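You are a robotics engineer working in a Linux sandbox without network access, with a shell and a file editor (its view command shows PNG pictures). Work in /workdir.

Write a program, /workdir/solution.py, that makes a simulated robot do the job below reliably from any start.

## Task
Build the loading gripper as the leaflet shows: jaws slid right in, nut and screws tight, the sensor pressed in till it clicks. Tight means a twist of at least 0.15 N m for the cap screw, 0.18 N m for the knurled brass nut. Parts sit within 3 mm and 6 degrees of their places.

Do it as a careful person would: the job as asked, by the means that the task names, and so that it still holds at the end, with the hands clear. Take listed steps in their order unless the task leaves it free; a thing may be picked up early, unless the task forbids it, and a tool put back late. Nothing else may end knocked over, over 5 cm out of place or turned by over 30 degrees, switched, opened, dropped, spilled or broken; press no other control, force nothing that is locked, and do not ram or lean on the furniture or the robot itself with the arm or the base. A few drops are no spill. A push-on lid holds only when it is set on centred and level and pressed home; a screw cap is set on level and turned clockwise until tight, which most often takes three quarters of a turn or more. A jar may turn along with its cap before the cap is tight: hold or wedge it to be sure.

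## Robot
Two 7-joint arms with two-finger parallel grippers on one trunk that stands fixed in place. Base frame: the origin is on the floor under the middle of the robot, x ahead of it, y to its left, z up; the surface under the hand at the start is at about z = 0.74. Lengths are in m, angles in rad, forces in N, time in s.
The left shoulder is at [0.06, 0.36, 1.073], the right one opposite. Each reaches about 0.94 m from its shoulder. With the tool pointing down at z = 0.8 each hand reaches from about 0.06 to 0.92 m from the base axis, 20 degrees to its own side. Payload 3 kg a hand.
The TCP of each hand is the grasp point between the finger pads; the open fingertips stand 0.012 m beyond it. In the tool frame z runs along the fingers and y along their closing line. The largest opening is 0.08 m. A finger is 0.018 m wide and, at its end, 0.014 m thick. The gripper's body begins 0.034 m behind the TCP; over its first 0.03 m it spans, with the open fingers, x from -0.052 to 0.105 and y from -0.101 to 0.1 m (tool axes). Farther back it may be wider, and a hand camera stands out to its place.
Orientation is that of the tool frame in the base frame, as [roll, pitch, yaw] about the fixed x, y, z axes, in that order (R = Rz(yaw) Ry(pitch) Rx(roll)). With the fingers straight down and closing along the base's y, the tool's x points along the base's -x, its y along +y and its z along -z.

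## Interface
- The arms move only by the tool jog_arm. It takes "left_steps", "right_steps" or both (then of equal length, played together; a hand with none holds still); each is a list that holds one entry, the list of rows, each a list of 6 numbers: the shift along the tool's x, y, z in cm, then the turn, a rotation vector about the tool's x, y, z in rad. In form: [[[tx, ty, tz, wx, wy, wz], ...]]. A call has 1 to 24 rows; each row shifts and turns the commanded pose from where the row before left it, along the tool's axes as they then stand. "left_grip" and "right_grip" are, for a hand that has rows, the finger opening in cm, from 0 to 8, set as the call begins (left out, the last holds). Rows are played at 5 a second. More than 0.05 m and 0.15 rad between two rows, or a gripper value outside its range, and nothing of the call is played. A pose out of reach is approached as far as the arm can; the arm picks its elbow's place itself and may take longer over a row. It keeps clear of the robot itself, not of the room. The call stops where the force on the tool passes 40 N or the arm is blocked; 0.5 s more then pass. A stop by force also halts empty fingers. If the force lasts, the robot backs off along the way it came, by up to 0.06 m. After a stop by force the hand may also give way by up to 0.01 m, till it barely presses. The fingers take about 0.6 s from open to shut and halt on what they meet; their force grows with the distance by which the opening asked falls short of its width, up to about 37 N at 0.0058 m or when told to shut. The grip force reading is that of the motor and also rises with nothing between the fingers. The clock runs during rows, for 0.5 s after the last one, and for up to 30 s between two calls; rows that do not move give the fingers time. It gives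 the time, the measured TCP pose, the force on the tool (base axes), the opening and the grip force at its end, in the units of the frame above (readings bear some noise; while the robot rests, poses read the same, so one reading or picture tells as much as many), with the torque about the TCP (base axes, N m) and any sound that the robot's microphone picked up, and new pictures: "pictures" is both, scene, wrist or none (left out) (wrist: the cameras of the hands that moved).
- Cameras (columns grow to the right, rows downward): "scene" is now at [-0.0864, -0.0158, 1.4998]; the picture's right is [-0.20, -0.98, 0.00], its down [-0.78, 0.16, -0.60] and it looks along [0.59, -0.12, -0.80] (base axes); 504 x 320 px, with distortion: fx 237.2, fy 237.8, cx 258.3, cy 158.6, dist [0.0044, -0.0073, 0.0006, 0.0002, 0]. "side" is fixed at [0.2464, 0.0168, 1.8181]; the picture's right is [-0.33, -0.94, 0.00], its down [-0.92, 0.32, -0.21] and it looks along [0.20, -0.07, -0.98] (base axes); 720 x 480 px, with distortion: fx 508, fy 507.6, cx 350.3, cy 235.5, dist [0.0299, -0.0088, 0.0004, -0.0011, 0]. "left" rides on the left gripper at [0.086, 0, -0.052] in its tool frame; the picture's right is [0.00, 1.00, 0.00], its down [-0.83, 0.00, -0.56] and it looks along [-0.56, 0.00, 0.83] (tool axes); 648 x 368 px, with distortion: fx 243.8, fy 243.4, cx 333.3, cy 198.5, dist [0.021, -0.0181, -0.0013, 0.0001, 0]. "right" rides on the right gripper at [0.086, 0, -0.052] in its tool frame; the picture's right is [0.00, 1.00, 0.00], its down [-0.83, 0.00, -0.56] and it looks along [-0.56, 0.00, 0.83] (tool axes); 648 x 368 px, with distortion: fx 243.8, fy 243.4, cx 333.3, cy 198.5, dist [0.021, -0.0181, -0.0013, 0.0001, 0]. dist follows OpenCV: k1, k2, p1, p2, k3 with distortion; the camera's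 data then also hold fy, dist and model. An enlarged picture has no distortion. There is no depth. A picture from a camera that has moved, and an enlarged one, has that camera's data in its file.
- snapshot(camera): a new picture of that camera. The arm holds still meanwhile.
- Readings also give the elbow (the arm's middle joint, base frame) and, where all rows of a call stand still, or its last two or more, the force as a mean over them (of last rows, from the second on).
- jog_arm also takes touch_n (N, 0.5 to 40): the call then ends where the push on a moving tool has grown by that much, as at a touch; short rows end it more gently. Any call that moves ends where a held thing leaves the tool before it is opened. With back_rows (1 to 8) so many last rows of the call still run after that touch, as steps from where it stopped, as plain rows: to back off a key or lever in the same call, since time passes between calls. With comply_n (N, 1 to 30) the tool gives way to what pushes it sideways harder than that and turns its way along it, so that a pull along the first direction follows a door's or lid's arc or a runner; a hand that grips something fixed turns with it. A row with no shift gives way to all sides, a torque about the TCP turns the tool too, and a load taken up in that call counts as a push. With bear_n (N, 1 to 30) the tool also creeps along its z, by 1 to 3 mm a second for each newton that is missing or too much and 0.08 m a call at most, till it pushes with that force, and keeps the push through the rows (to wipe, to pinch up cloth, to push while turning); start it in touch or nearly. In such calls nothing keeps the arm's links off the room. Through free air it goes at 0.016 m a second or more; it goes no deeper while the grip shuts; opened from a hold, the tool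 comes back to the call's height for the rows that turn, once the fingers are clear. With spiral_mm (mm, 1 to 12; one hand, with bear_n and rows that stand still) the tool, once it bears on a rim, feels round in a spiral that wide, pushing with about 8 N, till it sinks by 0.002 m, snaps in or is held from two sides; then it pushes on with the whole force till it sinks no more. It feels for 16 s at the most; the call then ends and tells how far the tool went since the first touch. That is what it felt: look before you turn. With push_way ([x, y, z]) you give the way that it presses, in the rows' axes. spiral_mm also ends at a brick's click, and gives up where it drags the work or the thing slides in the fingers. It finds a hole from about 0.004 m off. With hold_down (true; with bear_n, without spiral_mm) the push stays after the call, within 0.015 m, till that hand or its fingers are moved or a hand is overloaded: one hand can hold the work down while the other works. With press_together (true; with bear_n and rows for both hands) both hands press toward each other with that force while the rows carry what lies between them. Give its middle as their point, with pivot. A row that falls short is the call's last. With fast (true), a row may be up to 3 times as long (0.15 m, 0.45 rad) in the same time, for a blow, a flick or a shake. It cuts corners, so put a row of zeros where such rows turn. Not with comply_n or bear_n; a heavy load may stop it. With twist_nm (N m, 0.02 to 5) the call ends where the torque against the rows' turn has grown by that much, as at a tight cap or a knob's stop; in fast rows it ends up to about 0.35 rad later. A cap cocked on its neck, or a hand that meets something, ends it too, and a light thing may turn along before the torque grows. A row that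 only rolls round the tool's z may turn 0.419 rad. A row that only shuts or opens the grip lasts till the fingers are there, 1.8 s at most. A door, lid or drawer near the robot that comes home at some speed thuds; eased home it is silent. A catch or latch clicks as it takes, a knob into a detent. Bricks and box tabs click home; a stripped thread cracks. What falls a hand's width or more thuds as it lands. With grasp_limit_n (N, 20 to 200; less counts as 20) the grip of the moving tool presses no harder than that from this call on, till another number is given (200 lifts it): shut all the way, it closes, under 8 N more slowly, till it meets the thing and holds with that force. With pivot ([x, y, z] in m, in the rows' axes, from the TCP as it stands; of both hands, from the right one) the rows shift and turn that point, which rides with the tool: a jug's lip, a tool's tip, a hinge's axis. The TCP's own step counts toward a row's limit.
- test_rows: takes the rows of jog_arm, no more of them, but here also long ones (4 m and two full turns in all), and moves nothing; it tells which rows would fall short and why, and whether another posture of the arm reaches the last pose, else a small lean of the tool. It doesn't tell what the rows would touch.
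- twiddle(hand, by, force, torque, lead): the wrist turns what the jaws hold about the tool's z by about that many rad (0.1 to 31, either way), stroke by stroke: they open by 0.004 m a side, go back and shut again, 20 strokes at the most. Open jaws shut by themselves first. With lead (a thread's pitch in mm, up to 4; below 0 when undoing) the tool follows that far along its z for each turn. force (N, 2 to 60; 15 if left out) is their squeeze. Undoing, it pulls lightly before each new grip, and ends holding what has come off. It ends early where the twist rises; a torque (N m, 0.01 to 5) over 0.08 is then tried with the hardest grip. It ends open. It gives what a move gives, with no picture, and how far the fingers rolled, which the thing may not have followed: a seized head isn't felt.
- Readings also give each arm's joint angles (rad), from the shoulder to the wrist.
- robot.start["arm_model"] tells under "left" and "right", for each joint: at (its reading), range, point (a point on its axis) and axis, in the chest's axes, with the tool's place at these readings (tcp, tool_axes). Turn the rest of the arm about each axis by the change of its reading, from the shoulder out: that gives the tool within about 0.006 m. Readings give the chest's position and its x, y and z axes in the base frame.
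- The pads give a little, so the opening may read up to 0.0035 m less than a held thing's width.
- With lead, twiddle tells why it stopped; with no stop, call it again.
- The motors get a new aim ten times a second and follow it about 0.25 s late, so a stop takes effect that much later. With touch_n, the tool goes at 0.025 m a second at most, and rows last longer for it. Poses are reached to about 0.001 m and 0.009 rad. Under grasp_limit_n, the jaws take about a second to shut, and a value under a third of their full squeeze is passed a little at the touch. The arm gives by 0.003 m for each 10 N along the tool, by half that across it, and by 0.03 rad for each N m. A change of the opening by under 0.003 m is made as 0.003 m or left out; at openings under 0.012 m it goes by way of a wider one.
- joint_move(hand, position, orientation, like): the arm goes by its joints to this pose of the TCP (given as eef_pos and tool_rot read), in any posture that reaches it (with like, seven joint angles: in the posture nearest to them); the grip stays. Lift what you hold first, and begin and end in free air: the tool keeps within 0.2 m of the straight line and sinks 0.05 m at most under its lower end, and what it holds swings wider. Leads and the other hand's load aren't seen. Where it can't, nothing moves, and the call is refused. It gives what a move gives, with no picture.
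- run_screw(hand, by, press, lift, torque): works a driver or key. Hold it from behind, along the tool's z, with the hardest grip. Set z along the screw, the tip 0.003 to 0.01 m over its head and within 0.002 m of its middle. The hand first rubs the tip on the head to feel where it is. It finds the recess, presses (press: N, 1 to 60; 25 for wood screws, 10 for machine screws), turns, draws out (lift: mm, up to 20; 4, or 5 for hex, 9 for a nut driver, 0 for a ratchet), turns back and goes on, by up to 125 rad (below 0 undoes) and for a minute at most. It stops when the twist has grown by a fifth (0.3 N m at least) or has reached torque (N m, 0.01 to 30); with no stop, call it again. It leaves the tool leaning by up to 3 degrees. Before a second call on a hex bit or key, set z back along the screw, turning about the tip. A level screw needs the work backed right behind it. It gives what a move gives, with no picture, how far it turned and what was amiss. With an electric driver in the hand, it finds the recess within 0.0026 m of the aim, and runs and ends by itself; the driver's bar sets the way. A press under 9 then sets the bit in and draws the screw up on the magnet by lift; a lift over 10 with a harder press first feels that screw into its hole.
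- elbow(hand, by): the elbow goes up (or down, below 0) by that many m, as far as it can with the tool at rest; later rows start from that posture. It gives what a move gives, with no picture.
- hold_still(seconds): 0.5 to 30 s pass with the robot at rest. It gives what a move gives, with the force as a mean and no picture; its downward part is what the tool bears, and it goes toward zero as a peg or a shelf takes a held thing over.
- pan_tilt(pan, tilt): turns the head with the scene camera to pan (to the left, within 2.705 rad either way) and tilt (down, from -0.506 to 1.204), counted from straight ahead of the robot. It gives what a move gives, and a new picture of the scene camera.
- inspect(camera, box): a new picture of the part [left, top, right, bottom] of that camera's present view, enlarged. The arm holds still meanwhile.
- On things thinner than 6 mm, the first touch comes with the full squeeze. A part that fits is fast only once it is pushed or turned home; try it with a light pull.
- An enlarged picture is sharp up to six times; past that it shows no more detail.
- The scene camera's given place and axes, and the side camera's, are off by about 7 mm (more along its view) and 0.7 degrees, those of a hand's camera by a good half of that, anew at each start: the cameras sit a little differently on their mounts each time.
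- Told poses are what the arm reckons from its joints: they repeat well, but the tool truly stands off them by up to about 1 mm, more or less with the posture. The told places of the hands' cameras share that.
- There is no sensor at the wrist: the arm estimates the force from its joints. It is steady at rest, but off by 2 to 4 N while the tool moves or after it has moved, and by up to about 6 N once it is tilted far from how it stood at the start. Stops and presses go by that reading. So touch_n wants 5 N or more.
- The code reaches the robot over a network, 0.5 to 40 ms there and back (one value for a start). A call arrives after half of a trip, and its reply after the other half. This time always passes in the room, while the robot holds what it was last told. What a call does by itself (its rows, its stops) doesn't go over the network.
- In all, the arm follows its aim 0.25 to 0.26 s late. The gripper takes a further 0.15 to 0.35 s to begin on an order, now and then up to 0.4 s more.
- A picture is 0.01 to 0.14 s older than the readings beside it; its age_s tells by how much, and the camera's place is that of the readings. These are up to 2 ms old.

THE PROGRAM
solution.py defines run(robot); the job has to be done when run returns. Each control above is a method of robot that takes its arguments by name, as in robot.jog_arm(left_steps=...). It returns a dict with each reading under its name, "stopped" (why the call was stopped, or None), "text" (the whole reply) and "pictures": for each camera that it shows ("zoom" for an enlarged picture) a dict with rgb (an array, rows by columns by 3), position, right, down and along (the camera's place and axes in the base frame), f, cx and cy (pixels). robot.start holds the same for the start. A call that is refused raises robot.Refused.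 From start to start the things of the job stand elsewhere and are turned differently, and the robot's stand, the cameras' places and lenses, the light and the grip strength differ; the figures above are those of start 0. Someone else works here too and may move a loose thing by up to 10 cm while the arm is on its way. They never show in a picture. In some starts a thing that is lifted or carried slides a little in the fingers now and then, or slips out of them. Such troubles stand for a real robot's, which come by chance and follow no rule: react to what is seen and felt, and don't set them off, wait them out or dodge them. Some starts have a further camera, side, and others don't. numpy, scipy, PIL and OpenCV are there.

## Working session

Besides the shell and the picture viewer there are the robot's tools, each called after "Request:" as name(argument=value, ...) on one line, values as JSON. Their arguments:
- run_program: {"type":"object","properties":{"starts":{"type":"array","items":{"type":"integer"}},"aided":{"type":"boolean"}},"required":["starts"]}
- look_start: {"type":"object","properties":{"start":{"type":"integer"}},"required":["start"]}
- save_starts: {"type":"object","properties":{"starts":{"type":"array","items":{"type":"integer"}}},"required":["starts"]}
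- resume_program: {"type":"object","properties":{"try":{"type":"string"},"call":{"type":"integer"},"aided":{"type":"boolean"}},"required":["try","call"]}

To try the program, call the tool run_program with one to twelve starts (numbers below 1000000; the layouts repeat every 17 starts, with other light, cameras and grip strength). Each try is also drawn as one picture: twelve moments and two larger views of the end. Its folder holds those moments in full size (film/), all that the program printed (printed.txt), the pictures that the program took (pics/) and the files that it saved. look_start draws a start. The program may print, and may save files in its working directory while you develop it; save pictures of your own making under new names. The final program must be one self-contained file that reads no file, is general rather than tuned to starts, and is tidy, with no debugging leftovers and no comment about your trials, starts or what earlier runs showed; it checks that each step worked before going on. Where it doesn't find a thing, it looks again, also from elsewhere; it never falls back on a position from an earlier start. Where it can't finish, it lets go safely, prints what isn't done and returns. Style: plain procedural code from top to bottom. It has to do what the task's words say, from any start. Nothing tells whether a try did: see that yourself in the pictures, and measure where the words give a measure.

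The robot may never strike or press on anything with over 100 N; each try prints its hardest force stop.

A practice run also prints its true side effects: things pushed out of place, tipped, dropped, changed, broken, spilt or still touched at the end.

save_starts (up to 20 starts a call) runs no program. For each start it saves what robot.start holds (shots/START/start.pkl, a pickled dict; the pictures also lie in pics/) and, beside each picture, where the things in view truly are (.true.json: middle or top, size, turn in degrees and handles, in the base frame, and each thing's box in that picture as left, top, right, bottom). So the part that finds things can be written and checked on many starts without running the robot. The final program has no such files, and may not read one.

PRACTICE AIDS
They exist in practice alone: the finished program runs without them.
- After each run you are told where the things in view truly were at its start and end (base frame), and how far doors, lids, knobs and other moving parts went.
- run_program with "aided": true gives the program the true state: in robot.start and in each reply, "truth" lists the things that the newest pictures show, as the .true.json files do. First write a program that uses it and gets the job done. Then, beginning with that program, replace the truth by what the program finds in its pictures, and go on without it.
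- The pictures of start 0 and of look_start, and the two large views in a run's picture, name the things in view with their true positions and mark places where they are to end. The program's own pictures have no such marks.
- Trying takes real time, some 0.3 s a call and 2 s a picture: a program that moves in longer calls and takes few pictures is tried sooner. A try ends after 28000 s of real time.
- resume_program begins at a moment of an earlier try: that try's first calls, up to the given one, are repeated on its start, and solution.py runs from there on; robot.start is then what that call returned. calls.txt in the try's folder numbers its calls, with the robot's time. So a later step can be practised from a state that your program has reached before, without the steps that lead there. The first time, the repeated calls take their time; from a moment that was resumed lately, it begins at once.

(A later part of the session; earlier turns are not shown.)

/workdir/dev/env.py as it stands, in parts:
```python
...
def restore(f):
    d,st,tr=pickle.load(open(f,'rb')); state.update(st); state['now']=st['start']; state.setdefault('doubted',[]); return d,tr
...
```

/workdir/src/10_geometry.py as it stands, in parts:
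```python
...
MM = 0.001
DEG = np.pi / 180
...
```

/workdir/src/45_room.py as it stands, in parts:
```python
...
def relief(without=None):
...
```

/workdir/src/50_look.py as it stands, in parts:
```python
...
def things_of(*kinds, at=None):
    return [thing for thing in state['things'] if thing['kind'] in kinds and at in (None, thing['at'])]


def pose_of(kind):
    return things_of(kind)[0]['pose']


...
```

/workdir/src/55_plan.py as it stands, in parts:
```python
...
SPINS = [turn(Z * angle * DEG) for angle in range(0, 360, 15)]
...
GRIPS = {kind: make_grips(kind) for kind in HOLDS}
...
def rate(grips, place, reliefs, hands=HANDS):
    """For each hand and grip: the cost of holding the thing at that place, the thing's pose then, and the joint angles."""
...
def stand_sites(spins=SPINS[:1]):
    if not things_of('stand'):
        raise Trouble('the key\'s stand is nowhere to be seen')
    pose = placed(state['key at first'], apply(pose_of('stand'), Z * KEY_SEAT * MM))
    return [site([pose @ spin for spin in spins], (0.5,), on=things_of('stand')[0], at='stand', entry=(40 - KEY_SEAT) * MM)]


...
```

```bash
cd /workdir; for s in 14 11; do echo "=== $s"; grep -A200 "DROP KEY 0" runs/042_start$s/log.txt | grep -v "arrive\|creep\|  body" | cut -c1-230 | head -130; done
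```

```text
=== 14
[106 c61] === DROP KEY 0
[110 c65]    truth scene [('cross-handled hex key', [0.712, -0.098, 0.798]), ('key stand', [0.712, -0.098, 0.76])]
[110 c66]    truth right [('cross-handled hex key', [0.712, -0.098, 0.798]), ('key stand', [0.712, -0.098, 0.76])]
[117 c70] found key [ 0.712 -0.099  0.798] 123 0.72
[117 c70] plan key right to stand 0.22 [ 0.712 -0.099  0.798] tilts [0, 0] grip [ 0.   0.  98.4]
[123 c74]   sight key [  0.605  -0.815  -0.968  -1.755  -1.98  -10.397] 0.88
[126 c77]   sight key [ 0.329 -0.205  0.304  0.042 -5.243 -1.874] 0.78
[130 c81]   grip 17.8 27.5 [-1.2 -0.4  1. ]
[134 c83] === DROP KEY 1
[138 c87]    truth scene [('key stand', [0.712, -0.098, 0.76]), ('cross-handled hex key', [0.74, -0.156, 0.749])]
[138 c88]    truth right [('key stand', [0.712, -0.098, 0.76]), ('cross-handled hex key', [0.74, -0.156, 0.749])]
[142 c91] found key [ 0.741 -0.157  0.746] 160 0.78
[142 c92]   propped key 0.74 0.88
[142 c92] closer key [ 0.74  -0.155  0.751] 0.78 True
[142 c92] clearing key right 1.67 1.79 [ 0.74  -0.155  0.751] 0.02 0 1255
[176 c96]   sight key [  1.703  -2.245   0.444 -35.908 -13.145  71.616] 0.88
[179 c99]   sight key [  0.365   2.164  -0.106   4.877   2.662 -10.626] 0.87
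[183 c103]   grip 19.5 26.9 [-0.4 -0.6  2.7]
[190 c105] put down key [ 0.45  -0.14   0.754] [-0.064  0.059 -0.996] [-0.    -0.999  0.036]
[211 c114] found key [ 0.409 -0.16   0.747] -43 0.82
[211 c115]   propped key 0.74 0.77
[211 c115] closer key [ 0.409 -0.16   0.753] 0.67 True
[211 c115] clearing key right 3.37 8.85 [ 0.409 -0.16   0.753] 0.02 30 8636
[246 c119]   sight key [ -0.038   1.73   -0.098  -7.628   6.247 -16.208] 0.83
[249 c122]   sight key [-0.257  0.606 -0.127  6.704 -0.82   1.99 ] 0.94
[254 c126]   grip 19.5 26.5 [-1.   0.8  1.5]
[259 c128] REFUSED [ 2.431  1.241 -1.943  2.395  0.667  1.215  0.92 ] [ 0.123 -0.254 -0.031  2.57   1.386  1.372  0.847] [ 0.429 -0.119  1.09 ] [ 0.45 -0.14  1.09]
[265 c131] put down key [ 0.45  -0.14   0.804] [-0.067  0.964 -0.259] [ 0.885 -0.451  0.118]
[284 c140] found key [ 0.409 -0.164  0.747] -87 0.72
[284 c141] closer key [ 0.409 -0.163  0.747] 0.74 False
[284 c141] plan key right to stand 10.44 [ 0.409 -0.163  0.747] tilts [11, 75] grip [ 0.    -6.761 67.812]
[292 c145]   sight key [-1.217 -1.232 -2.765 -2.608  1.052 -4.215] 0.62
[295 c148]   sight key [-0.117 -1.102 -2.759 -2.883  1.637 -1.265] 0.52
[300 c152]   grip 5.4 27.1 [-0.5 -1.1  3.4]
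[303 c155]   held [ -3.604  -0.19    3.59  -15.178 -57.707  14.609] 0.35 5.4
[303 c155] TROUBLE it is not clear how the key sits in the fingers
[306 c156] put down key [ 0.45  -0.14   0.754] [-0.062  0.162 -0.985] [ 0.    -0.996  0.087]
[323 c164] found key [ 0.447 -0.13   0.746] -160 0.78
[323 c165] closer key [ 0.447 -0.13   0.746] 0.9 False
[323 c165] plan key right to stand 9.51 [ 0.447 -0.13   0.746] tilts [11, 75] grip [ 0.    -5.313 96.824]
[330 c169]   sight key [ 0.325  0.358 -0.396 -2.186 -5.544 -0.175] 0.94
[333 c172]   sight key [ -0.231  -1.063   0.134 -10.816   1.783  -0.739] 0.76
[338 c176]   grip 71.49999999999999 27.5 [ 0.8 -0.8  2.9]
[342 c179]   held [ -0.4     0.073   0.254   2.033 -23.492  -0.533] 0.65 71.49999999999999
[347 c182]   base stand [ 0.411 -1.049  0.598  0.025  0.009 -2.406] 0.91
[347 c183]   held [  0.174   0.049  -0.028  -0.681 -19.278  -4.622] 0.81 71.49999999999999
[357 c190] plan key right to stand 0.31 [ 0.713 -0.098  0.799] tilts [0, 0] grip [ 0.   0.  98.4]
[362 c194]   sight key [ -1.088   2.428  -2.079  -1.714   0.38  -11.233] 0.81
[365 c197]   sight key [-0.117 -0.155 -0.17  -0.245  2.447 -3.511] 0.89
[369 c201]   grip 17.8 26.6 [-0.6  1.   2.2]
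[372 c204]   held [ 0.271  0.036 -0.22  -6.789 15.229  0.22 ] 0.9 17.8
[376 c207]   base stand [ 0.052  0.081 -0.958 -0.748  0.122 -1.561] 0.87
[376 c208]   held [-0.195  0.05   0.268  1.057  1.459  2.372] 0.88 17.8
[388 c217]   sight key [ 0.508  0.111 -0.649 -0.216 -0.093  7.775] 0.81
[388 c217] plan key right to stand 0.22 [ 0.712 -0.097  0.797] tilts [0, 0] grip [ 0.   0.  98.4]
[395 c221]   sight key [ 0.814  0.097 -0.293 -0.849 -3.528 -2.204] 0.89
[397 c224]   sight key [ 0.398 -0.003  0.484 -0.017 -5.405 -3.402] 0.78
[402 c228]   grip 17.8 27.0 [-0.8 -0.1  4.5]
[405 c230] === DROP KEY 2
[410 c234]    truth scene [('key stand', [0.712, -0.098, 0.76]), ('cross-handled hex key', [0.784, -0.061, 0.783])]
[410 c235]    truth right [('key stand', [0.712, -0.098, 0.76]), ('cross-handled hex key', [0.784, -0.061, 0.783])]
[414 c238] found key [ 0.797 -0.057  0.747] 113 0.7
[414 c239]   propped key 0.74 0.87
[414 c239]   propped key 0.7637 0.79
[414 c239] closer key [ 0.786 -0.061  0.78 ] 0.77 True
[414 c239] clearing key right 3.33 3.61 [ 0.786 -0.061  0.78 ] 0.008 20 267
[448 c243]   sight key [  0.869  -6.636  -0.867 -47.067  -2.304   3.188] 0.86
[451 c246]   sight key [-0.097  4.377 -0.257 38.58   1.7   -6.437] 0.81
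[458 c250]   grip 5.3 27.4 [0.4 1.4 1.7]
[463 c252] put down key [ 0.45  -0.14   0.756] [-0.165  0.389 -0.906] [ 0.049 -0.998  0.034]
[481 c261] found key [ 0.456 -0.154  0.747] 24 0.76
[481 c262] closer key [ 0.456 -0.154  0.747] 0.9 False
[481 c262] plan key right to stand 10.23 [ 0.456 -0.154  0.747] tilts [27, 60] grip [ 0.    -8.745 65.853]
[488 c266]   sight key [-0.051 -0.678  0.243 -1.76  10.66  -4.256] 0.85
[491 c269]   sight key [-1.098  0.55  -0.204 -3.489 12.385  9.519] 0.68
[495 c273]   grip 5.4 26.8 [-1.8  1.5  2.5]
[499 c276]   held [-0.034 -0.35   3.047 -4.659 41.298  0.072] 0.83 5.4
[499 c277]   held [-0.037 -0.139 -0.    -1.511 -0.438 -1.   ] 0.85 5.4
[499 c277] onward key right to stand 1.66
[499 c277] REFUSED [ 2.22   0.682 -1.541  2.482  0.321  0.803  1.578] [ 0.667  0.558 -0.111  1.755 -1.225  0.981 -1.007] [ 0.451 -0.143  0.929] [ 0.704 -0.091  0.95 ]
[506 c283]   held [-0.086 -0.133  0.243  1.835  1.976  2.226] 0.76 5.4
[513 c287] TROUBLE it does not go down
[518 c291]   held [ 5.158  0.141 -4.25   4.574 -8.34   0.966] 0.67 5.4
[518 c291] onward key right to stand 1.67
[520 c295]   held [-0.003  0.018  0.002 -0.9   -0.12   0.111] 0.73 5.4
[547 c299] STOP jog_arm stopped in row 3 (right hand): it sank and bears again, or is held from two sides; the commanded pose is now the measured one
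[547 c299]   spiral [ -6.908  13.621 -43.893] stopped in row 3 (right hand): it sank and bears again, or is held from two sides; the commanded pose is now the measured one
[553 c304] plan key right to stand 0.34 [ 0.713 -0.098  0.799] tilts [0, 0] grip [ 0.   0.  98.4]
[556 c308]   sight key [ -1.093  -5.358   0.061   1.146   0.108 -21.564] 0.36
[559 c311]   sight key [ 1.063  7.489  0.037  0.051  0.467 37.205] 0.17
[559 c311] TROUBLE the key is not where it was
[578 c323] TROUBLE the key's stand is nowhere to be seen
[578 c323] TROUBLE the key's stand is nowhere to be seen
[578 c323] TROUBLE the key's stand is nowhere to be seen
[597 c328]   sight screw [  0.832   0.889  -1.56  -17.306   2.996   2.85 ] 0.84
[600 c331]   sight screw [-0.598 -0.135  0.518  3.57  -4.928 -0.586] 0.92
[605 c335]   grip 11.799999999999999 27.1 [ 1.4 -1.9 -0.6]
[613 c338] === DROP screw 0
[617 c342]    truth scene [('cap screw', [0.599, -0.071, 0.745]), ('cap screw', [0.403, -0.104, 0.745]), ('cap screw', [0.568, -0.187, 0.773]), ('screw rack', [0.56, -0.19, 0.754])]
[617 c343]    truth right [('cap screw', [0.599, -0.071, 0.745]), ('cap screw', [0.403, -0.104, 0.745]), ('cap screw', [0.568, -0.187, 0.773]), ('screw rack', [0.56, -0.19, 0.754])]
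[624 c347] found screw [ 0.71  -0.059  0.746] -42 0.54
[624 c348]   propped screw 0.74 0.38
[624 c348] closer screw [ 0.715 -0.063  0.746] 0.33 False
[688 c393] clearing screw right 0.7 0.7 [ 0.599 -0.07   0.746] 0.016 0 1557
[709 c398]   sight screw [  0.895  -0.666  -1.269 -24.941  -1.297   4.145] 0.66
[712 c401]   sight screw [ 0.051  0.891 -0.071 25.894 -1.156 -4.35 ] 0.93
[716 c405]   grip 12.200000000000001 27.0 [-1.8  0.7  2.4]
[720 c408]   held [ -2.395  -0.088   0.896   0.43   -6.457 -11.667] 0.39 12.200000000000001
[722 c409] put down screw [ 0.48  -0.13   0.753] [ 0.  0. -1.] [-0.985 -0.002  0.17 ]
[734 c416] found screw [ 0.478 -0.136  0.746] 69 0.66
[734 c417]   propped screw 0.74 0.65
[734 c417] closer screw [ 0.478 -0.136  0.745] 0.62 False
[764 c429]   sight sensor [  0.945  -0.789   0.529 -21.171  -1.023  -1.598] 0.82
[767 c432]   sight sensor [-0.317 -0.496  0.413 -3.163 -0.23  -0.237] 0.86
[771 c436]   grip 14.7 27.4 [-1.6  1.7  2. ]
[779 c439] === DROP sensor 2
[784 c443]    truth scene [('green sensor', [0.556, -0.211, 0.777])]
[784 c444]    truth right [('green sensor', [0.556, -0.211, 0.777])]
[788 c447] found stand with key [ 0.712 -0.099  0.796] 123 0.48
[842 c494]   propped sensor 0.74 0.21
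[842 c494]   propped sensor 0.7678 0.77
[842 c494] closer sensor [ 0.556 -0.211  0.777] 0.67 True
[842 c494] found sensor [ 0.556 -0.211  0.777] -11 0.67
[854 c499]   sight sensor [-0.522  0.298  0.412 -3.02  20.394 67.452] 0.89
=== 11
[113 c62] === DROP KEY 0
[117 c66]    truth scene [('cross-handled hex key', [0.596, -0.296, 0.799]), ('key stand', [0.594, -0.295, 0.76])]
[117 c67]    truth right [('cross-handled hex key', [0.596, -0.296, 0.799]), ('key stand', [0.594, -0.295, 0.76])]
[122 c70] found key [ 0.596 -0.296  0.799] 126 0.8
[122 c70] plan key right to stand 0.25 [ 0.596 -0.296  0.799] tilts [1, 0] grip [ 0.   0.  98.4]
[128 c74]   sight key [ 0.106 -1.234 -1.052  0.657 -1.673 -5.398] 0.88
[130 c77]   sight key [ 0.562 -0.173 -0.095  0.74  -5.411  1.467] 0.91
[135 c81]   grip 17.6 37.6 [ 0.3 -1.5  2.6]
[139 c83] === DROP KEY 1
[140 c84] HEARD ['heard: thud']
[143 c87]    truth scene [('key stand', [0.594, -0.295, 0.76])]
[143 c88]    truth right [('key stand', [0.594, -0.295, 0.76])]
[148 c91] found key [ 0.754 -0.464  0.746] 73 0.77
[148 c92] closer key [ 0.755 -0.463  0.746] 0.79 False
[148 c92] plan key right to stand 9.35 [ 0.755 -0.463  0.746] tilts [12, 75] grip [ 0.    -7.727 97.471]
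[154 c96]   sight key [ 1.594  0.281  0.38  -1.354 -9.99   2.352] 0.86
[158 c99]   sight key [ 0.235 -0.542 -0.048 -8.198 -0.101 -3.547] 0.71
[163 c103]   grip 71.2 36.7 [-0.7 -2.3  3.1]
[166 c106]   held [ -0.006   0.113  -0.059   0.91  -42.953  -2.424] 0.86 71.2
[171 c110]   base stand [ 0.583 -0.147 -0.743  0.135 -0.18   2.252] 0.88
[171 c111]   held [ 0.022  0.012 -0.03   1.855 -4.564 -0.952] 0.82 71.2
[182 c118] plan key right to stand 0.38 [ 0.594 -0.295  0.798] tilts [0, 0] grip [ 0.   0.  98.4]
[188 c123]   sight key [-0.142 -0.351 -0.093 -0.05  -2.791 -2.752] 0.93
[191 c126]   sight key [ 0.316  0.095  0.007 -0.188 -3.352 -2.501] 0.85
[195 c130]   grip 17.6 37.0 [ 1.5 -0.6  1.4]
[198 c133]   held [ 0.109  0.081 -0.249  5.974 -9.701 -4.55 ] 0.88 17.6
[201 c136]   base stand [-0.146  0.072 -0.515  0.403  0.518 -2.1  ] 0.76
[201 c137]   held [-0.235 -0.053  0.406 -0.446 -0.135  0.654] 0.91 17.6
[213 c146]   sight key [-1.196  0.013 -0.669 -0.788 -1.056  1.528] 0.89
[213 c146] plan key right to stand 0.24 [ 0.595 -0.296  0.797] tilts [0, 0] grip [ 0.   0.  98.4]
[216 c150]   sight key [ 0.561 -0.18  -0.099 -0.912 -2.388 -0.257] 0.9
[218 c153]   sight key [ 0.11  -0.394  0.104 -0.679 -3.69   0.46 ] 0.92
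[223 c157]   grip 17.6 36.5 [ 3.1 -0.4  1.4]
[226 c159] === DROP KEY 2
[230 c163]    truth scene [('key stand', [0.594, -0.295, 0.76]), ('cross-handled hex key', [0.637, -0.262, 0.78])]
[230 c164]    truth right [('key stand', [0.594, -0.295, 0.76]), ('cross-handled hex key', [0.637, -0.262, 0.78])]
[265 c187] found key [ 0.641 -0.274  0.747] -53 0.49
[265 c188]   propped key 0.74 0.84
[265 c188] closer key [ 0.636 -0.263  0.781] 0.74 True
[265 c188] clearing key right 2.43 4.33 [ 0.636 -0.263  0.781] 0.02 30 7477
[302 c193]   sight key [1.034 0.911 0.925 2.372 9.996 2.385] 0.86
[305 c196]   sight key [-0.294  1.045 -0.288 17.303 -9.729 22.595] 0.89
[310 c200]   grip 19.599999999999998 37.7 [ 1.1 -0.6  3. ]
[316 c202] put down key [ 0.34  -0.11   0.763] [ 0.723 -0.385 -0.574] [-0.061 -0.958 -0.279]
[345 c213] found key [ 0.349 -0.167  0.746] -29 0.73
[345 c214] closer key [ 0.349 -0.167  0.746] 0.86 False
[345 c214] plan key right to stand 11.58 [ 0.349 -0.167  0.746] tilts [11, 75] grip [ 0.    -8.409 63.594]
[355 c218]   sight key [-1.153  0.517  0.593 -5.128  9.265  1.436] 0.94
[358 c221]   sight key [-0.554 -0.788  0.394 -5.814 -0.101  2.167] 0.78
[363 c225]   grip 5.199999999999999 36.9 [ 1.1 -0.6  3.3]
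[366 c228]   held [  0.257  -0.09   -0.598   3.46  -11.377   6.949] 0.62 5.199999999999999
[366 c228] REFUSED [ 0.766 -0.229 -0.133  2.7   -0.147  0.874 -3.449] [ 0.564  0.611 -0.088  1.937 -1.068  1.533 -0.56 ] [ 0.353 -0.156  0.929] [ 0.593 -0.287  0.888]
[373 c232]   base stand [-0.004 -0.368  0.264  0.061  0.019 -0.979] 0.71
[373 c233]   held [ -0.299   0.054  -0.324  -2.949 -12.116  -4.111] 0.69 5.199999999999999
[387 c237] STOP jog_arm stopped in row 3 (right hand): it sank and bears again, or is held from two sides; the commanded pose is now the measured one
[387 c237]   spiral [  0.386  -3.079 -35.415] stopped in row 3 (right hand): it sank and bears again, or is held from two sides; the commanded pose is now the measured one
[393 c242] HEARD ['heard: thud']
[393 c242] plan key right to stand 0.35 [ 0.594 -0.295  0.799] tilts [0, 0] grip [ 0.   0.  98.4]
[397 c247]   sight key [ -5.712   5.847  -0.043  -0.035  -0.047 -17.731] 0.13
[397 c247] TROUBLE the key is not where it was
[406 c256] TROUBLE the key's stand is nowhere to be seen
[406 c256] TROUBLE the key's stand is nowhere to be seen
[406 c256] TROUBLE the key's stand is nowhere to be seen
[406 c256] TROUBLE the key's stand is nowhere to be seen
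[426 c261]   sight screw [ 0.79   0.711  0.891 -9.962  0.634  1.651] 0.83
[429 c264]   sight screw [ 0.107 -0.077 -0.735  5.302 -3.516 -0.887] 0.93
[434 c268]   grip 12.0 37.0 [0.5 0.9 2.1]
[441 c271] === DROP screw 0
[446 c275]    truth scene [('cap screw', [0.459, -0.257, 0.773]), ('cap screw', [0.311, -0.215, 0.745]), ('cap screw', [0.402, -0.254, 0.745]), ('screw rack', [0.46, -0.29, 0.754])]
[446 c276]    truth right [('cap screw', [0.459, -0.257, 0.773]), ('cap screw', [0.311, -0.215, 0.745]), ('cap screw', [0.402, -0.254, 0.745]), ('screw rack', [0.46, -0.29, 0.754])]
[470 c293] found screw [ 0.588 -0.039  0.752] 0 0.48
[470 c294]   propped screw 0.74 0.3
[470 c294]   propped screw 0.7948999999999999 0.28
[470 c294] closer screw [ 0.588 -0.046  0.746] 0.3 False
[514 c324] clearing screw right 2.02 2.02 [ 0.402 -0.255  0.746] 0.014 0 1027
[521 c328]   sight screw [  0.504  -0.765  -0.116 -20.497   0.089   3.413] 0.63
[524 c331]   sight screw [ 0.334  1.229  0.622 20.236 -1.141 -3.381] 0.9
[529 c335]   grip 11.799999999999999 37.4 [-0.9 -1.3  3.3]
[533 c338]   held [ 0.02   0.153 -0.8   -2.949 18.038 41.928] 0.89 11.799999999999999
[535 c339] put down screw [ 0.39  -0.15   0.753] [ 0.  0. -1.] [-0.989  0.007  0.147]
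[546 c346] found screw [ 0.391 -0.152  0.746] 27 0.67
[546 c347]   propped screw 0.74 0.64
[546 c347] closer screw [ 0.392 -0.152  0.745] 0.62 False
[568 c359]   sight sensor [ 0.72  -0.094 -1.128 -9.306  0.31  -0.724] 0.8
[571 c362]   sight sensor [-0.256  0.154 -0.165  0.607  0.164  0.047] 0.86
[576 c366]   grip 14.6 36.7 [ 2.  -1.6  2.8]
[584 c369] === DROP sensor 2
[588 c373]    truth scene [('green sensor', [0.458, -0.341, 0.777])]
[588 c374]    truth right [('green sensor', [0.458, -0.341, 0.777])]
[593 c377] found sensor [ 0.46  -0.353  0.771] -90 0.58
```

```bash
cd /workdir; tail -22 runs/042_start14/log.txt | cut -c1-200; for s in 2 4; do echo "=== $s"; grep -A200 "DROP KEY 1" runs/042_start$s/log.txt | grep -v "arrive\|creep\|  body\|sight\|truth scene" | cut -c1-200 | head -50; done; grep -c spiral runs/04[01]*/log.txt | tr '\n' ' '
```

```text
[788 c447] found stand with key [ 0.712 -0.099  0.796] 123 0.48
[842 c494]   propped sensor 0.74 0.21
[842 c494]   propped sensor 0.7678 0.77
[842 c494] closer sensor [ 0.556 -0.211  0.777] 0.67 True
[842 c494] found sensor [ 0.556 -0.211  0.777] -11 0.67
[854 c499]   sight sensor [-0.522  0.298  0.412 -3.02  20.394 67.452] 0.89
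[856 c500]   arrive 0 [-0.258 -0.066  0.475  0.774  1.221 -2.786]
[857 c502]   sight sensor [ 0.01  -0.139  0.019 -1.419  1.603  0.264] 0.93
[858 c503]   arrive 0 [-0.477 -0.241  0.213  0.707 -0.53  -4.045]
[860 c504]   creep [ 1.612 -0.255  6.496  2.707 -0.526 -4.045] [ 1.6 -1.5 -0.8] stopped in row 4 (left hand): the force on the tool changed 
[862 c505]   creep [ 1.651 -0.353  6.49   3.363  1.6   -2.3  ] [ 1.6 -1.3 -0.6] stopped in row 6 (left hand): the force on the tool changed 
[878 c511]   sight screw [  0.294  -2.46   -3.094 -33.398  -3.563   5.596] 0.78
[880 c512]   arrive 0 [-0.82  -0.423 -0.08  -0.053 -1.705 -1.643]
[881 c514]   sight screw [ 0.765  0.037 -0.003  5.251 -2.047 -0.896] 0.79
[882 c515]   arrive 0 [-0.796 -0.092 -0.05  -3.676 -1.748  2.262]
[883 c516]   creep [-0.686 -0.32  -0.414 -3.676 -1.748  2.262] [ 1.8 -1.3  1.5] 
[884 c517]   creep [-1.162 -0.319  0.099 -3.676 -1.748  2.262] [ 1.2 -0.8  2.9] 
[886 c518]   grip 12.0 26.8 [ 1.4 -1.1  1.6]
[894 c521] put down screw [0.42  0.18  0.756] [ 0.706 -0.037 -0.707] [-0.991  0.     0.131]
[898 c522]   creep [-0.734 -0.087  0.469 -2.555 -1.601  0.962] [-0.5 -1.5 -0.7] 
[907 c528] found screw [0.433 0.18  0.746] 179 0.77
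[907 c529] closer screw [0.433 0.18  0.745] 0.81 False
=== 2
[138 c83] === DROP KEY 1
[142 c88]    truth right [('key stand', [0.633, -0.251, 0.76]), ('cross-handled hex key', [0.669, -0.098, 0.792])]
[146 c91] found key [ 0.713 -0.1    0.747] 89 0.62
[146 c92]   propped key 0.74 0.8
[146 c92]   propped key 0.7827 0.49
[146 c92] closer key [ 0.67  -0.095  0.792] 0.7 True
[146 c92] clearing key right 1.22 3.19 [ 0.67  -0.095  0.792] 0.008 0 4475
[188 c103]   grip 5.6 31.0 [-1.6 -0.6  2.6]
[194 c106] put down key [ 0.529 -0.16   0.789] [-0.033  0.939 -0.342] [-0.094 -0.944 -0.316]
[204 c110] HEARD ['heard: thud, thud']
[210 c115] found key [ 0.516 -0.187  0.746] -19 0.75
[210 c116] closer key [ 0.517 -0.186  0.747] 0.77 False
[210 c116] clearing key right 1.92 1.95 [ 0.517 -0.186  0.747] 0.008 10 1775
[226 c127]   grip 5.199999999999999 31.2 [-2.7 -0.7  1.7]
[232 c129] put down key [ 0.529 -0.16   0.754] [-0.131  0.114 -0.985] [ 0.004 -0.998  0.058]
[248 c137] found key [ 0.514 -0.146  0.746] -132 0.72
[248 c138] closer key [ 0.514 -0.146  0.746] 0.88 False
[248 c138] clearing key right 1.65 1.66 [ 0.514 -0.146  0.746] 0.02 0 1983
[264 c149]   grip 19.4 31.0 [-0.6  2.3  1.6]
[268 c151] put down key [ 0.529 -0.16   0.753] [ 0.  0. -1.] [-0.    -0.998  0.059]
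[273 c152] DROP jog_arm [ 529.6 -159.1  821.4] -99 lean 0.2 F [-1.3 -0.1  3. ] T [-0.11 -0.02  0.31] w 0.0 23.8 ['stopped in row 21 (right hand): the held thing left the tool; the commanded pose is no
[273 c152] TROUBLE the key slipped out of the right hand
[278 c156] found key [ 0.488 -0.144  0.746] -97 0.71
[278 c157] closer key [ 0.488 -0.144  0.746] 0.9 False
[278 c157] clearing key right 1.81 1.82 [ 0.488 -0.144  0.746] 0.02 0 1682
[296 c169]   grip 19.3 31.3 [-0.8  1.2  2.7]
[304 c171] put down key [ 0.529 -0.16   0.773] [ 0.  0. -1.] [ 0.    -0.998  0.059]
[323 c180] found key [ 0.577 -0.162  0.746] 112 0.82
[323 c181] closer key [ 0.577 -0.162  0.747] 0.89 False
[323 c181] clearing key right 1.58 1.6 [ 0.577 -0.162  0.747] 0.02 0 2855
[340 c192]   grip 19.4 31.1 [-0.7 -1.8  1.1]
[345 c194] put down key [ 0.529 -0.16   0.753] [ 0.  0. -1.] [-0.001 -0.998  0.057]
[364 c203] found key [ 0.574 -0.162  0.746] 70 0.81
[364 c204] closer key [ 0.574 -0.162  0.747] 0.87 False
[364 c204] clearing key right 1.8 1.82 [ 0.574 -0.162  0.747] 0.01 0 2145
[383 c215]   grip 5.0 30.6 [-1.4  0.1  2.9]
[384 c216] DROP jog_arm [ 561.3 -156.4  799.9] -30 lean 0.7 F [-0.7  0.1  0.9] T [ 0.11 -0.27  0.07] w 0.0 21.0 ['stopped in row 5 (right hand): the held thing left the tool; the commanded pose is now
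[384 c216] TROUBLE the key slipped out of the right hand
[392 c220] found key [ 0.578 -0.167  0.746] 60 0.8
[392 c221] closer key [ 0.578 -0.167  0.747] 0.91 False
[392 c221] clearing key right 1.4 1.42 [ 0.578 -0.167  0.747] 0.006 0 2003
[411 c233]   grip 5.199999999999999 31.2 [-0.8  0.3  2.7]
[416 c235] put down key [ 0.529 -0.16   0.753] [ 0.  0. -1.] [ 0.    -0.998  0.056]
[433 c243] found key [ 0.533 -0.178  0.746] 12 0.79
[433 c244] closer key [ 0.533 -0.178  0.747] 0.91 False
[433 c244] clearing key right 1.51 1.52 [ 0.533 -0.178  0.747] 0.008 10 1626
[451 c255]   grip 5.199999999999999 30.8 [-0.5  1.8  2.9]
[457 c257] put down key [ 0.529 -0.16   0.774] [-0.089 -0.149 -0.985] [ 0.001 -0.998  0.06 ]
[477 c265] found key [ 0.54  -0.144  0.746] 149 0.83
[477 c266] closer key [ 0.54  -0.144  0.747] 0.92 False
=== 4
[128 c83] === DROP KEY 1
[132 c88]    truth right [('key stand', [0.604, -0.249, 0.76]), ('cross-handled hex key', [0.65, -0.246, 0.749])]
[136 c91] found key [ 0.65  -0.244  0.746] 3 0.8
[136 c92]   propped key 0.74 0.82
[136 c92] closer key [ 0.649 -0.245  0.747] 0.72 True
[136 c92] clearing key right 2.07 2.38 [ 0.649 -0.245  0.747] 0.02 10 165
[177 c103]   grip 19.599999999999998 25.7 [0.6 0.7 0.8]
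[184 c106] put down key [ 0.41  -0.07   0.754] [ 0.064 -0.059 -0.996] [ 0.02  -1.     0.003]
[205 c116] found key [ 0.455 -0.053  0.747] 137 0.83
[205 c117]   propped key 0.74 0.97
[205 c117] closer key [ 0.455 -0.052  0.75 ] 0.87 True
[205 c117] plan key left to stand 8.18 [ 0.455 -0.052  0.75 ] tilts [16, 75] grip [ 0.     7.727 97.471]
[251 c129]   grip 71.4 25.9 [-0.6 -0.9  0.2]
[255 c132]   held [ 0.213 -0.008 -0.554  0.577  1.084 -0.44 ] 0.9 71.4
[255 c132] REFUSED [ 1.529  0.354 -0.604  2.063 -0.113  0.848  1.852] [ 1.195  1.143 -0.244  0.962 -1.181  1.266 -1.11 ] [ 0.425 -0.086  0.93 ] [ 0.598 -0.25   0.922]
[262 c136]   base stand [-1.92   2.303 -0.199  0.047 -0.08   5.607] 0.75
[262 c137]   held [-0.287 -0.014  0.068  0.012  0.373  0.456] 0.86 71.4
[273 c146] plan key right to stand 0.52 [ 0.603 -0.25   0.798] tilts [0, 0] grip [ 0.   0.  98.4]
[288 c158]   grip 17.8 26.0 [ 0.4  2.  -1.4]
[292 c160] === DROP KEY 2
[296 c165]    truth right [('cross-handled hex key', [0.604, -0.26, 0.832]), ('key stand', [0.604, -0.249, 0.76])]
[355 c208] found key [ 0.603 -0.25   0.798] 113 0.46
[355 c208] plan key right to stand 0.29 [ 0.603 -0.25   0.798] tilts [0, 0] grip [ 0.   0.  98.4]
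[364 c215] TROUBLE the key is not where it was
[369 c219] found stand with key [ 0.604 -0.248  0.796] 113 0.5
[369 c219] plan key right to stand 0.22 [ 0.604 -0.248  0.799] tilts [0, 0] grip [ 0.   0.  98.4]
runs/040_start10/log.txt:0 runs/040_start11/log.txt:0 runs/040_start12/log.txt:0 runs/040_start13/log.txt:0 runs/040_start8/log.txt:0 runs/040_start9/log.txt:0 runs/041_start11/log.txt:0 runs/041_start14/log.txt:1 runs/041_start15/log.txt:0 runs/041_start16/log.txt:0 runs/041_start17/log.txt:0 runs/041_start19/log.txt:1 runs/041_start20/log.txt:0 runs/041_start21/log.txt:0 
```

```bash
cd /workdir; grep -A200 "c266\]" runs/042_start2/log.txt | grep -v "arrive\|creep\|  body\|truth scene" | cut -c1-200 | head -32; cat > dev/t19.py <<'E'
exec(open('/workdir/dev/env.py').read())
for f in sys.argv[1:]:
    restore(f); key=things_of('key')[0]; g=GRIPS['key']; rel=relief(key)
    out=[]
    r=rate(g,stand_sites(SPINS)[0],rel)
    th=np.round(np.arccos(np.clip(-g['pose'][:,2,2],-1,1))/DEG)
    for w in (71.6,5.9):
        for a in sorted(set(th[np.isclose(g['width'],w*MM)])):
            m=np.isclose(g['width'],w*MM)&(th==a); c=r['cost'][:,m].min(1)
            if np.isfinite(c).any() and (w>10 or a>=45): out.append(f'{w}/{a:.0f}:{c[0]:.1f},{c[1]:.1f}')
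    print(f.split('/')[1],pose_of('stand')[:2,3].round(2),' '.join(out))
E
python3 dev/t19.py runs/04[01]*/screw2.pkl runs/037*/screw2.pkl
```

```text
[477 c266] closer key [ 0.54  -0.144  0.747] 0.92 False
[477 c266] plan key right to stand 9.63 [ 0.54  -0.144  0.747] tilts [12, 75] grip [ 0.    -7.727 97.471]
[484 c270]   sight key [ 0.247  0.012 -0.771 -6.291 -4.83   1.096] 0.87
[487 c273]   sight key [-0.267 -0.742  0.881 -7.066 -1.532 -6.604] 0.75
[492 c277]   grip 71.49999999999999 31.3 [-0.9  0.   1.4]
[496 c280]   held [ -0.495   0.121  -0.022  -1.15  -33.58   -1.055] 0.85 71.49999999999999
[500 c283]   base stand [-0.751 -0.924  0.323  0.072 -0.343  2.429] 0.94
[500 c284]   held [-0.334  0.036  0.106  1.199  5.108 -0.25 ] 0.83 71.49999999999999
[511 c291] plan key right to stand 1.02 [ 0.633 -0.251  0.799] tilts [0, 0] grip [ 0.   0.  98.4]
[518 c296]   sight key [-0.311 -0.838 -1.051 -0.202 -0.452 -0.964] 0.93
[521 c299]   sight key [ 0.387 -0.013  0.025 -0.171 -6.796 -0.593] 0.93
[526 c303]   grip 17.6 31.2 [-2.5 -0.6  2. ]
[528 c306]   held [  0.159   0.065   0.032   3.72  -10.177  -1.357] 0.9 17.6
[534 c309]   base stand [ 0.255  0.897 -0.385  1.147 -1.314 -4.693] 0.91
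[534 c310]   held [-0.005  0.059 -0.004 -0.103  1.424  1.422] 0.92 17.6
[546 c319]   sight key [-0.204 -0.391 -0.962  0.46  -0.705 -2.934] 0.92
[546 c319] plan key right to stand 0.16 [ 0.632 -0.251  0.797] tilts [0, 0] grip [ 0.   0.  98.4]
[549 c323]   sight key [ 0.377 -0.2    0.102  0.483 -1.987 -1.071] 0.93
[552 c326]   sight key [-0.23  -0.279  0.271 -0.216  0.564 -1.466] 0.9
[556 c330]   grip 17.6 30.7 [-1.4  0.1  1.4]
[559 c332] === DROP KEY 2
[564 c337]    truth right [('cross-handled hex key', [0.632, -0.242, 0.832]), ('key stand', [0.633, -0.251, 0.76])]
[601 c363] found key [ 0.631 -0.25   0.799] 65 0.5
[601 c363] plan key right to stand 0.16 [ 0.631 -0.25   0.799] tilts [1, 0] grip [ 0.   0.  98.4]
[605 c367]   sight key [-4.718  7.325 -0.058  0.636 -0.301  6.334] 0.29
[605 c367] TROUBLE the key is not where it was
[609 c370] found stand with key [ 0.632 -0.251  0.796] 65 0.49
[609 c370] plan key right to stand 0.15 [ 0.632 -0.251  0.799] tilts [0, 0] grip [ 0.   0.  98.4]
[613 c374]   sight key [  3.231   3.385   0.033  -0.036  -0.11  -20.269] 0.31
040_start10 [ 0.64 -0.22] 71.6/0:inf,1.6 71.6/15:2.0,1.8 71.6/30:2.3,2.2 71.6/75:4.2,4.2 5.9/45:3.4,3.4 5.9/60:3.9,3.9 5.9/75:4.7,4.7
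040_start12 [ 0.68 -0.28] 71.6/0:inf,1.6 71.6/15:inf,1.8 71.6/30:3.1,2.2 71.6/75:4.5,4.2 5.9/45:3.6,3.3 5.9/60:4.4,3.9 5.9/75:5.3,4.7
040_start13 [ 0.67 -0.1 ] 71.6/0:1.6,1.6 71.6/15:1.9,1.8 71.6/30:2.2,2.2 71.6/75:4.6,4.3 5.9/45:3.7,3.5 5.9/60:4.7,4.0 5.9/75:5.6,4.8
040_start8 [ 0.84 -0.2 ] 71.6/0:inf,2.4 71.6/15:inf,1.9 71.6/30:inf,2.2 71.6/75:inf,4.2 5.9/45:inf,3.4 5.9/60:inf,3.9 5.9/75:inf,4.7
040_start9 [ 0.63 -0.37] 71.6/0:inf,1.6 71.6/15:inf,1.8 71.6/30:inf,2.2 71.6/75:inf,4.2 5.9/45:inf,3.3 5.9/60:inf,3.9 5.9/75:inf,4.7
041_start11 [ 0.59 -0.3 ] 71.6/0:inf,1.6 71.6/15:2.7,1.8 71.6/30:2.3,2.2 71.6/75:4.2,4.2 5.9/45:3.4,3.4 5.9/60:3.9,3.9 5.9/75:4.7,4.7
041_start14 [ 0.71 -0.1 ] 71.6/0:2.6,1.6 71.6/15:1.9,1.8 71.6/30:2.2,2.2 71.6/75:4.2,4.3 5.9/45:3.4,3.3 5.9/60:3.9,4.0 5.9/75:4.7,4.8
041_start16 [ 0.64 -0.15] 71.6/0:1.7,1.6 71.6/15:1.9,1.9 71.6/30:2.2,2.2 71.6/75:4.2,4.3 5.9/45:3.4,3.3 5.9/60:3.9,4.0 5.9/75:4.7,4.8
041_start17 [ 0.65 -0.34] 71.6/0:inf,1.6 71.6/15:inf,1.8 71.6/30:inf,2.2 71.6/75:inf,4.2 5.9/45:inf,3.3 5.9/60:inf,3.9 5.9/75:inf,4.7
041_start19 [ 0.63 -0.25] 71.6/0:inf,1.6 71.6/15:2.4,1.8 71.6/30:2.3,2.2 71.6/75:4.2,4.2 5.9/45:3.4,3.3 5.9/60:3.9,3.9 5.9/75:4.7,4.7
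041_start20 [ 0.74 -0.18] 71.6/0:inf,1.6 71.6/15:inf,1.8 71.6/30:2.4,2.2 71.6/75:4.2,4.2 5.9/45:3.4,3.4 5.9/60:4.0,3.9 5.9/75:4.8,4.7
041_start21 [ 0.6  -0.25] 71.6/0:inf,1.6 71.6/15:2.0,1.8 71.6/30:2.3,2.2 71.6/75:4.2,4.2 5.9/45:3.4,3.3 5.9/60:3.9,4.0 5.9/75:4.8,4.8
037_start1 [ 0.58 -0.17] 71.6/0:1.6,1.6 71.6/15:1.8,1.8 71.6/30:2.2,2.2 71.6/75:4.2,4.2 5.9/45:3.4,3.5 5.9/60:3.9,4.0 5.9/75:4.7,4.8
037_start3 [ 0.73 -0.18] 71.6/0:inf,1.6 71.6/15:inf,1.8 71.6/30:2.4,2.2 71.6/75:4.2,4.2 5.9/45:3.4,3.4 5.9/60:4.0,3.9 5.9/75:4.8,4.7
037_start5 [ 0.58 -0.31] 71.6/0:inf,1.6 71.6/15:2.9,1.8 71.6/30:2.3,2.2 71.6/75:4.2,4.2 5.9/45:3.4,3.3 5.9/60:3.9,3.9 5.9/75:4.7,4.7
037_start6 [ 0.68 -0.19] 71.6/0:inf,1.6 71.6/15:2.2,1.8 71.6/30:2.3,2.2 71.6/75:4.2,4.2 5.9/45:3.4,3.3 5.9/60:3.9,3.9 5.9/75:4.7,4.7
037_start7 [ 0.8  -0.15] 71.6/0:inf,1.6 71.6/15:inf,1.9 71.6/30:inf,2.2 71.6/75:5.2,4.2 5.9/45:4.3,3.4 5.9/60:5.1,4.0 5.9/75:6.1,4.8
037_start8 [ 0.84 -0.2 ] 71.6/0:inf,2.4 71.6/15:inf,1.9 71.6/30:inf,2.2 71.6/75:inf,4.2 5.9/45:inf,3.4 5.9/60:inf,3.9 5.9/75:inf,4.7
```

```bash
cd /workdir; wc -l src/*.py dev/*.py; cat dev/build.sh; cat src/10_geometry.py src/20_shapes.py
```

```text
    87 src/10_geometry.py
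    92 src/20_shapes.py
   184 src/25_parts.py
   122 src/30_fit.py
   329 src/35_find.py
   187 src/40_arm.py
   121 src/45_room.py
   213 src/50_look.py
   285 src/55_plan.py
   417 src/60_carry.py
   339 src/70_steps.py
    28 dev/ba.py
    43 dev/debug.py
    34 dev/dimfit.py
    72 dev/dims.py
    84 dev/dims2.py
    27 dev/dims3.py
    38 dev/drag.py
    26 dev/e1.py
    18 dev/e2.py
     5 dev/e3.py
    10 dev/e4.py
    12 dev/e40.py
     4 dev/e41.py
    41 dev/e42.py
    18 dev/e5.py
    31 dev/e6.py
    21 dev/e7.py
    61 dev/e8.py
    46 dev/env.py
    78 dev/lib0.py
    13 dev/meas.py
    12 dev/mont.py
    11 dev/sub.py
     7 dev/t1.py
    19 dev/t10.py
    19 dev/t11.py
    21 dev/t12.py
    21 dev/t13.py
    14 dev/t14.py
    25 dev/t15.py
    20 dev/t16.py
     9 dev/t17.py
     7 dev/t18.py
    11 dev/t19.py
    46 dev/t2.py
    33 dev/t3.py
    10 dev/t4.py
    25 dev/t5.py
     8 dev/t6.py
    11 dev/t7.py
    12 dev/t7b.py
    13 dev/t8.py
    10 dev/t9.py
    19 dev/t_body.py
  3469 total
#!/bin/bash
# build.sh [dev files...]: joins the sources into solution.py
cd /workdir; cat src/[0-9]*.py "$@" > solution.py; python3 -c "import ast;ast.parse(open('/workdir/solution.py').read())"
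import cv2
import numpy as np
from scipy.optimize import least_squares
from scipy.spatial import ConvexHull, cKDTree
from scipy.spatial.transform import Rotation

MM = 0.001
DEG = np.pi / 180
X, Y, Z = np.eye(3)


# ---------------------------------------------------------------- poses (4 x 4 matrices)

def shift(x=0.0, y=0.0, z=0.0):
    pose = np.eye(4)
    pose[:3, 3] = x, y, z
    return pose


def turn(rotvec):
    pose = np.eye(4)
    pose[:3, :3] = cv2.Rodrigues(np.array(rotvec, float))[0]
    return pose


def nudge(six):
    """Pose made of a shift and a rotation vector."""
    return shift(*six[:3]) @ turn(six[3:])


def inv(pose):
    out = np.eye(4)
    out[:3, :3] = pose[:3, :3].T
    out[:3, 3] = -pose[:3, :3].T @ pose[:3, 3]
    return out


def rotvec(pose):
    return Rotation.from_matrix(pose[:3, :3]).as_rotvec()


def squared(pose):
    """The pose without the rounding errors in its axes."""
    return nudge(np.r_[pose[:3, 3], rotvec(pose)])


def gap(a, b):
    """Shift and rotation vector that lead from a to b, in a's axes."""
    step = inv(a) @ b
    return np.r_[step[:3, 3], rotvec(step)]


def apply(pose, points):
    return np.asarray(points) @ pose[:3, :3].T + pose[:3, 3]


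def unit(v):
    return v / (np.linalg.norm(v, axis=-1, keepdims=True) + 1e-12)


def heading(pose):
    return np.arctan2(pose[1, 0], pose[0, 0])


def wrap(angle, period=2 * np.pi):
    return (angle + period / 2) % period - period / 2


def placed(pose, point):
    """The same orientation at another place."""
    out = pose.copy()
    out[:3, 3] = point
    return out


def raised(pose, height):
    return shift(z=height) @ pose


def lean(a, b):
    """The angle between the z axes of two poses."""
    return np.arccos(np.clip(a[:3, 2] @ b[:3, 2], -1, 1))


def levelled(pose, like):
    """The pose at the height and with the lean of the other."""
    return squared(placed(turn(Z * heading(pose @ inv(like))) @ like, [*pose[:2, 3], like[2, 3]]))


# ---------------------------------------------------------------- shapes of the things (given in mm)
# A shape holds sample points on its sharp edges, rows for the outlines of its round faces,
# convex solids with their colours, and a filling of points inside them.

def new_shape(step=1.0):
    return {'step': step, 'edges': [], 'rounds': [], 'solids': []}


def add_line(shape, a, b):
    a, b = np.array(a, float), np.array(b, float)
    n = max(1, int(np.linalg.norm(b - a) / shape['step']))
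    for s in (np.arange(n) + 0.5) / n:
        shape['edges'].append(np.r_[(a + s * (b - a)) * MM, unit(b - a)])


def add_path(shape, points, closed=True):
    points = list(points)
    for a, b in zip(points, points[1:] + points[:1] if closed else points[1:]):
        add_line(shape, a, b)


def add_circle(shape, r, z, x=0.0, y=0.0, step=None):
    n = max(16, int(2 * np.pi * r / (step or shape['step'])))
    for a in np.arange(n) * 2 * np.pi / n:
        c, s = np.cos(a), np.sin(a)
        shape['edges'].append(np.array([(x + r * c) * MM, (y + r * s) * MM, z * MM, -s, c, 0]))


def add_solid(shape, points, colour):
    points = np.array(points, float) * MM
    hull = ConvexHull(points)
    planes = np.unique(np.round(hull.equations, 6), axis=0)
    shape['solids'].append({'points': points[hull.vertices], 'planes': planes, 'colour': colour})


def add_box(shape, xs, ys, zs, colour):
    add_solid(shape, [(x, y, z) for x in xs for y in ys for z in zs], colour)


def add_prism(shape, low, high, colour):
    """Convex prism between two outlines, with all its edges."""
    add_path(shape, low)
    add_path(shape, high)
    for a, b in zip(low, high):
        add_line(shape, a, b)
    add_solid(shape, list(low) + list(high), colour)


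def add_cone(shape, a, b, r0, r1):
    """The outline of a round face between two points on its axis."""
    a, b = np.array(a, float), np.array(b, float)
    length = np.linalg.norm(b - a)
    n = int(length / shape['step'])
    for s in (np.arange(n) + 0.5) / max(n, 1):
        shape['rounds'].append(np.r_[(a + s * (b - a)) * MM, unit(b - a), (r0 + s * (r1 - r0)) * MM, (r0 - r1) / length])


def add_round(shape, profile, colour, x=0.0, y=0.0, rims=None):
    """Convex turned piece from (radius, height) pairs, bottom first; rims picks its sharp circles."""
    for i in range(len(profile)) if rims is None else rims:
        add_circle(shape, *profile[i], x, y)
    for (r0, z0), (r1, z1) in zip(profile, profile[1:]):
        add_cone(shape, (x, y, z0), (x, y, z1), r0, r1)
    around = np.arange(20) * np.pi / 10
    add_solid(shape, [(x + r * np.cos(a), y + r * np.sin(a), z) for r, z in profile for a in around], colour)


def level(outline, z):
    return [(x, y, z) for x, y in outline]


def spun(outline, angle):
    c, s = np.cos(angle), np.sin(angle)
    return [(c * x - s * y, s * x + c * y) for x, y in outline]


def finish(shape):
    shape['edges'] = np.array(shape['edges']).reshape(-1, 6)
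    shape['rounds'] = np.array(shape['rounds']).reshape(-1, 8)
    shape['corners'] = np.vstack([solid['points'] for solid in shape['solids']])
    shape['middle'] = (shape['corners'].min(0) + shape['corners'].max(0)) / 2
    shape['radius'] = np.linalg.norm(shape['corners'] - shape['middle'], axis=1).max()
    cloud = np.random.default_rng(0).uniform(shape['corners'].min(0), shape['corners'].max(0), (3000, 3))
    colours = np.full(len(cloud), '', object)
    for solid in shape['solids']:
        colours[(cloud @ solid['planes'][:, :3].T + solid['planes'][:, 3]).max(1) < 0] = solid['colour']
    shape['cloud'] = cloud[colours != ''][:400]
    cloud, colours = shape['cloud'][:60], colours[colours != ''][:60]
    shape['filling'] = {colour: cloud[colours == colour] for colour in sorted(set(colours), key=list(colours).count)[::-1]}
    return shape
```

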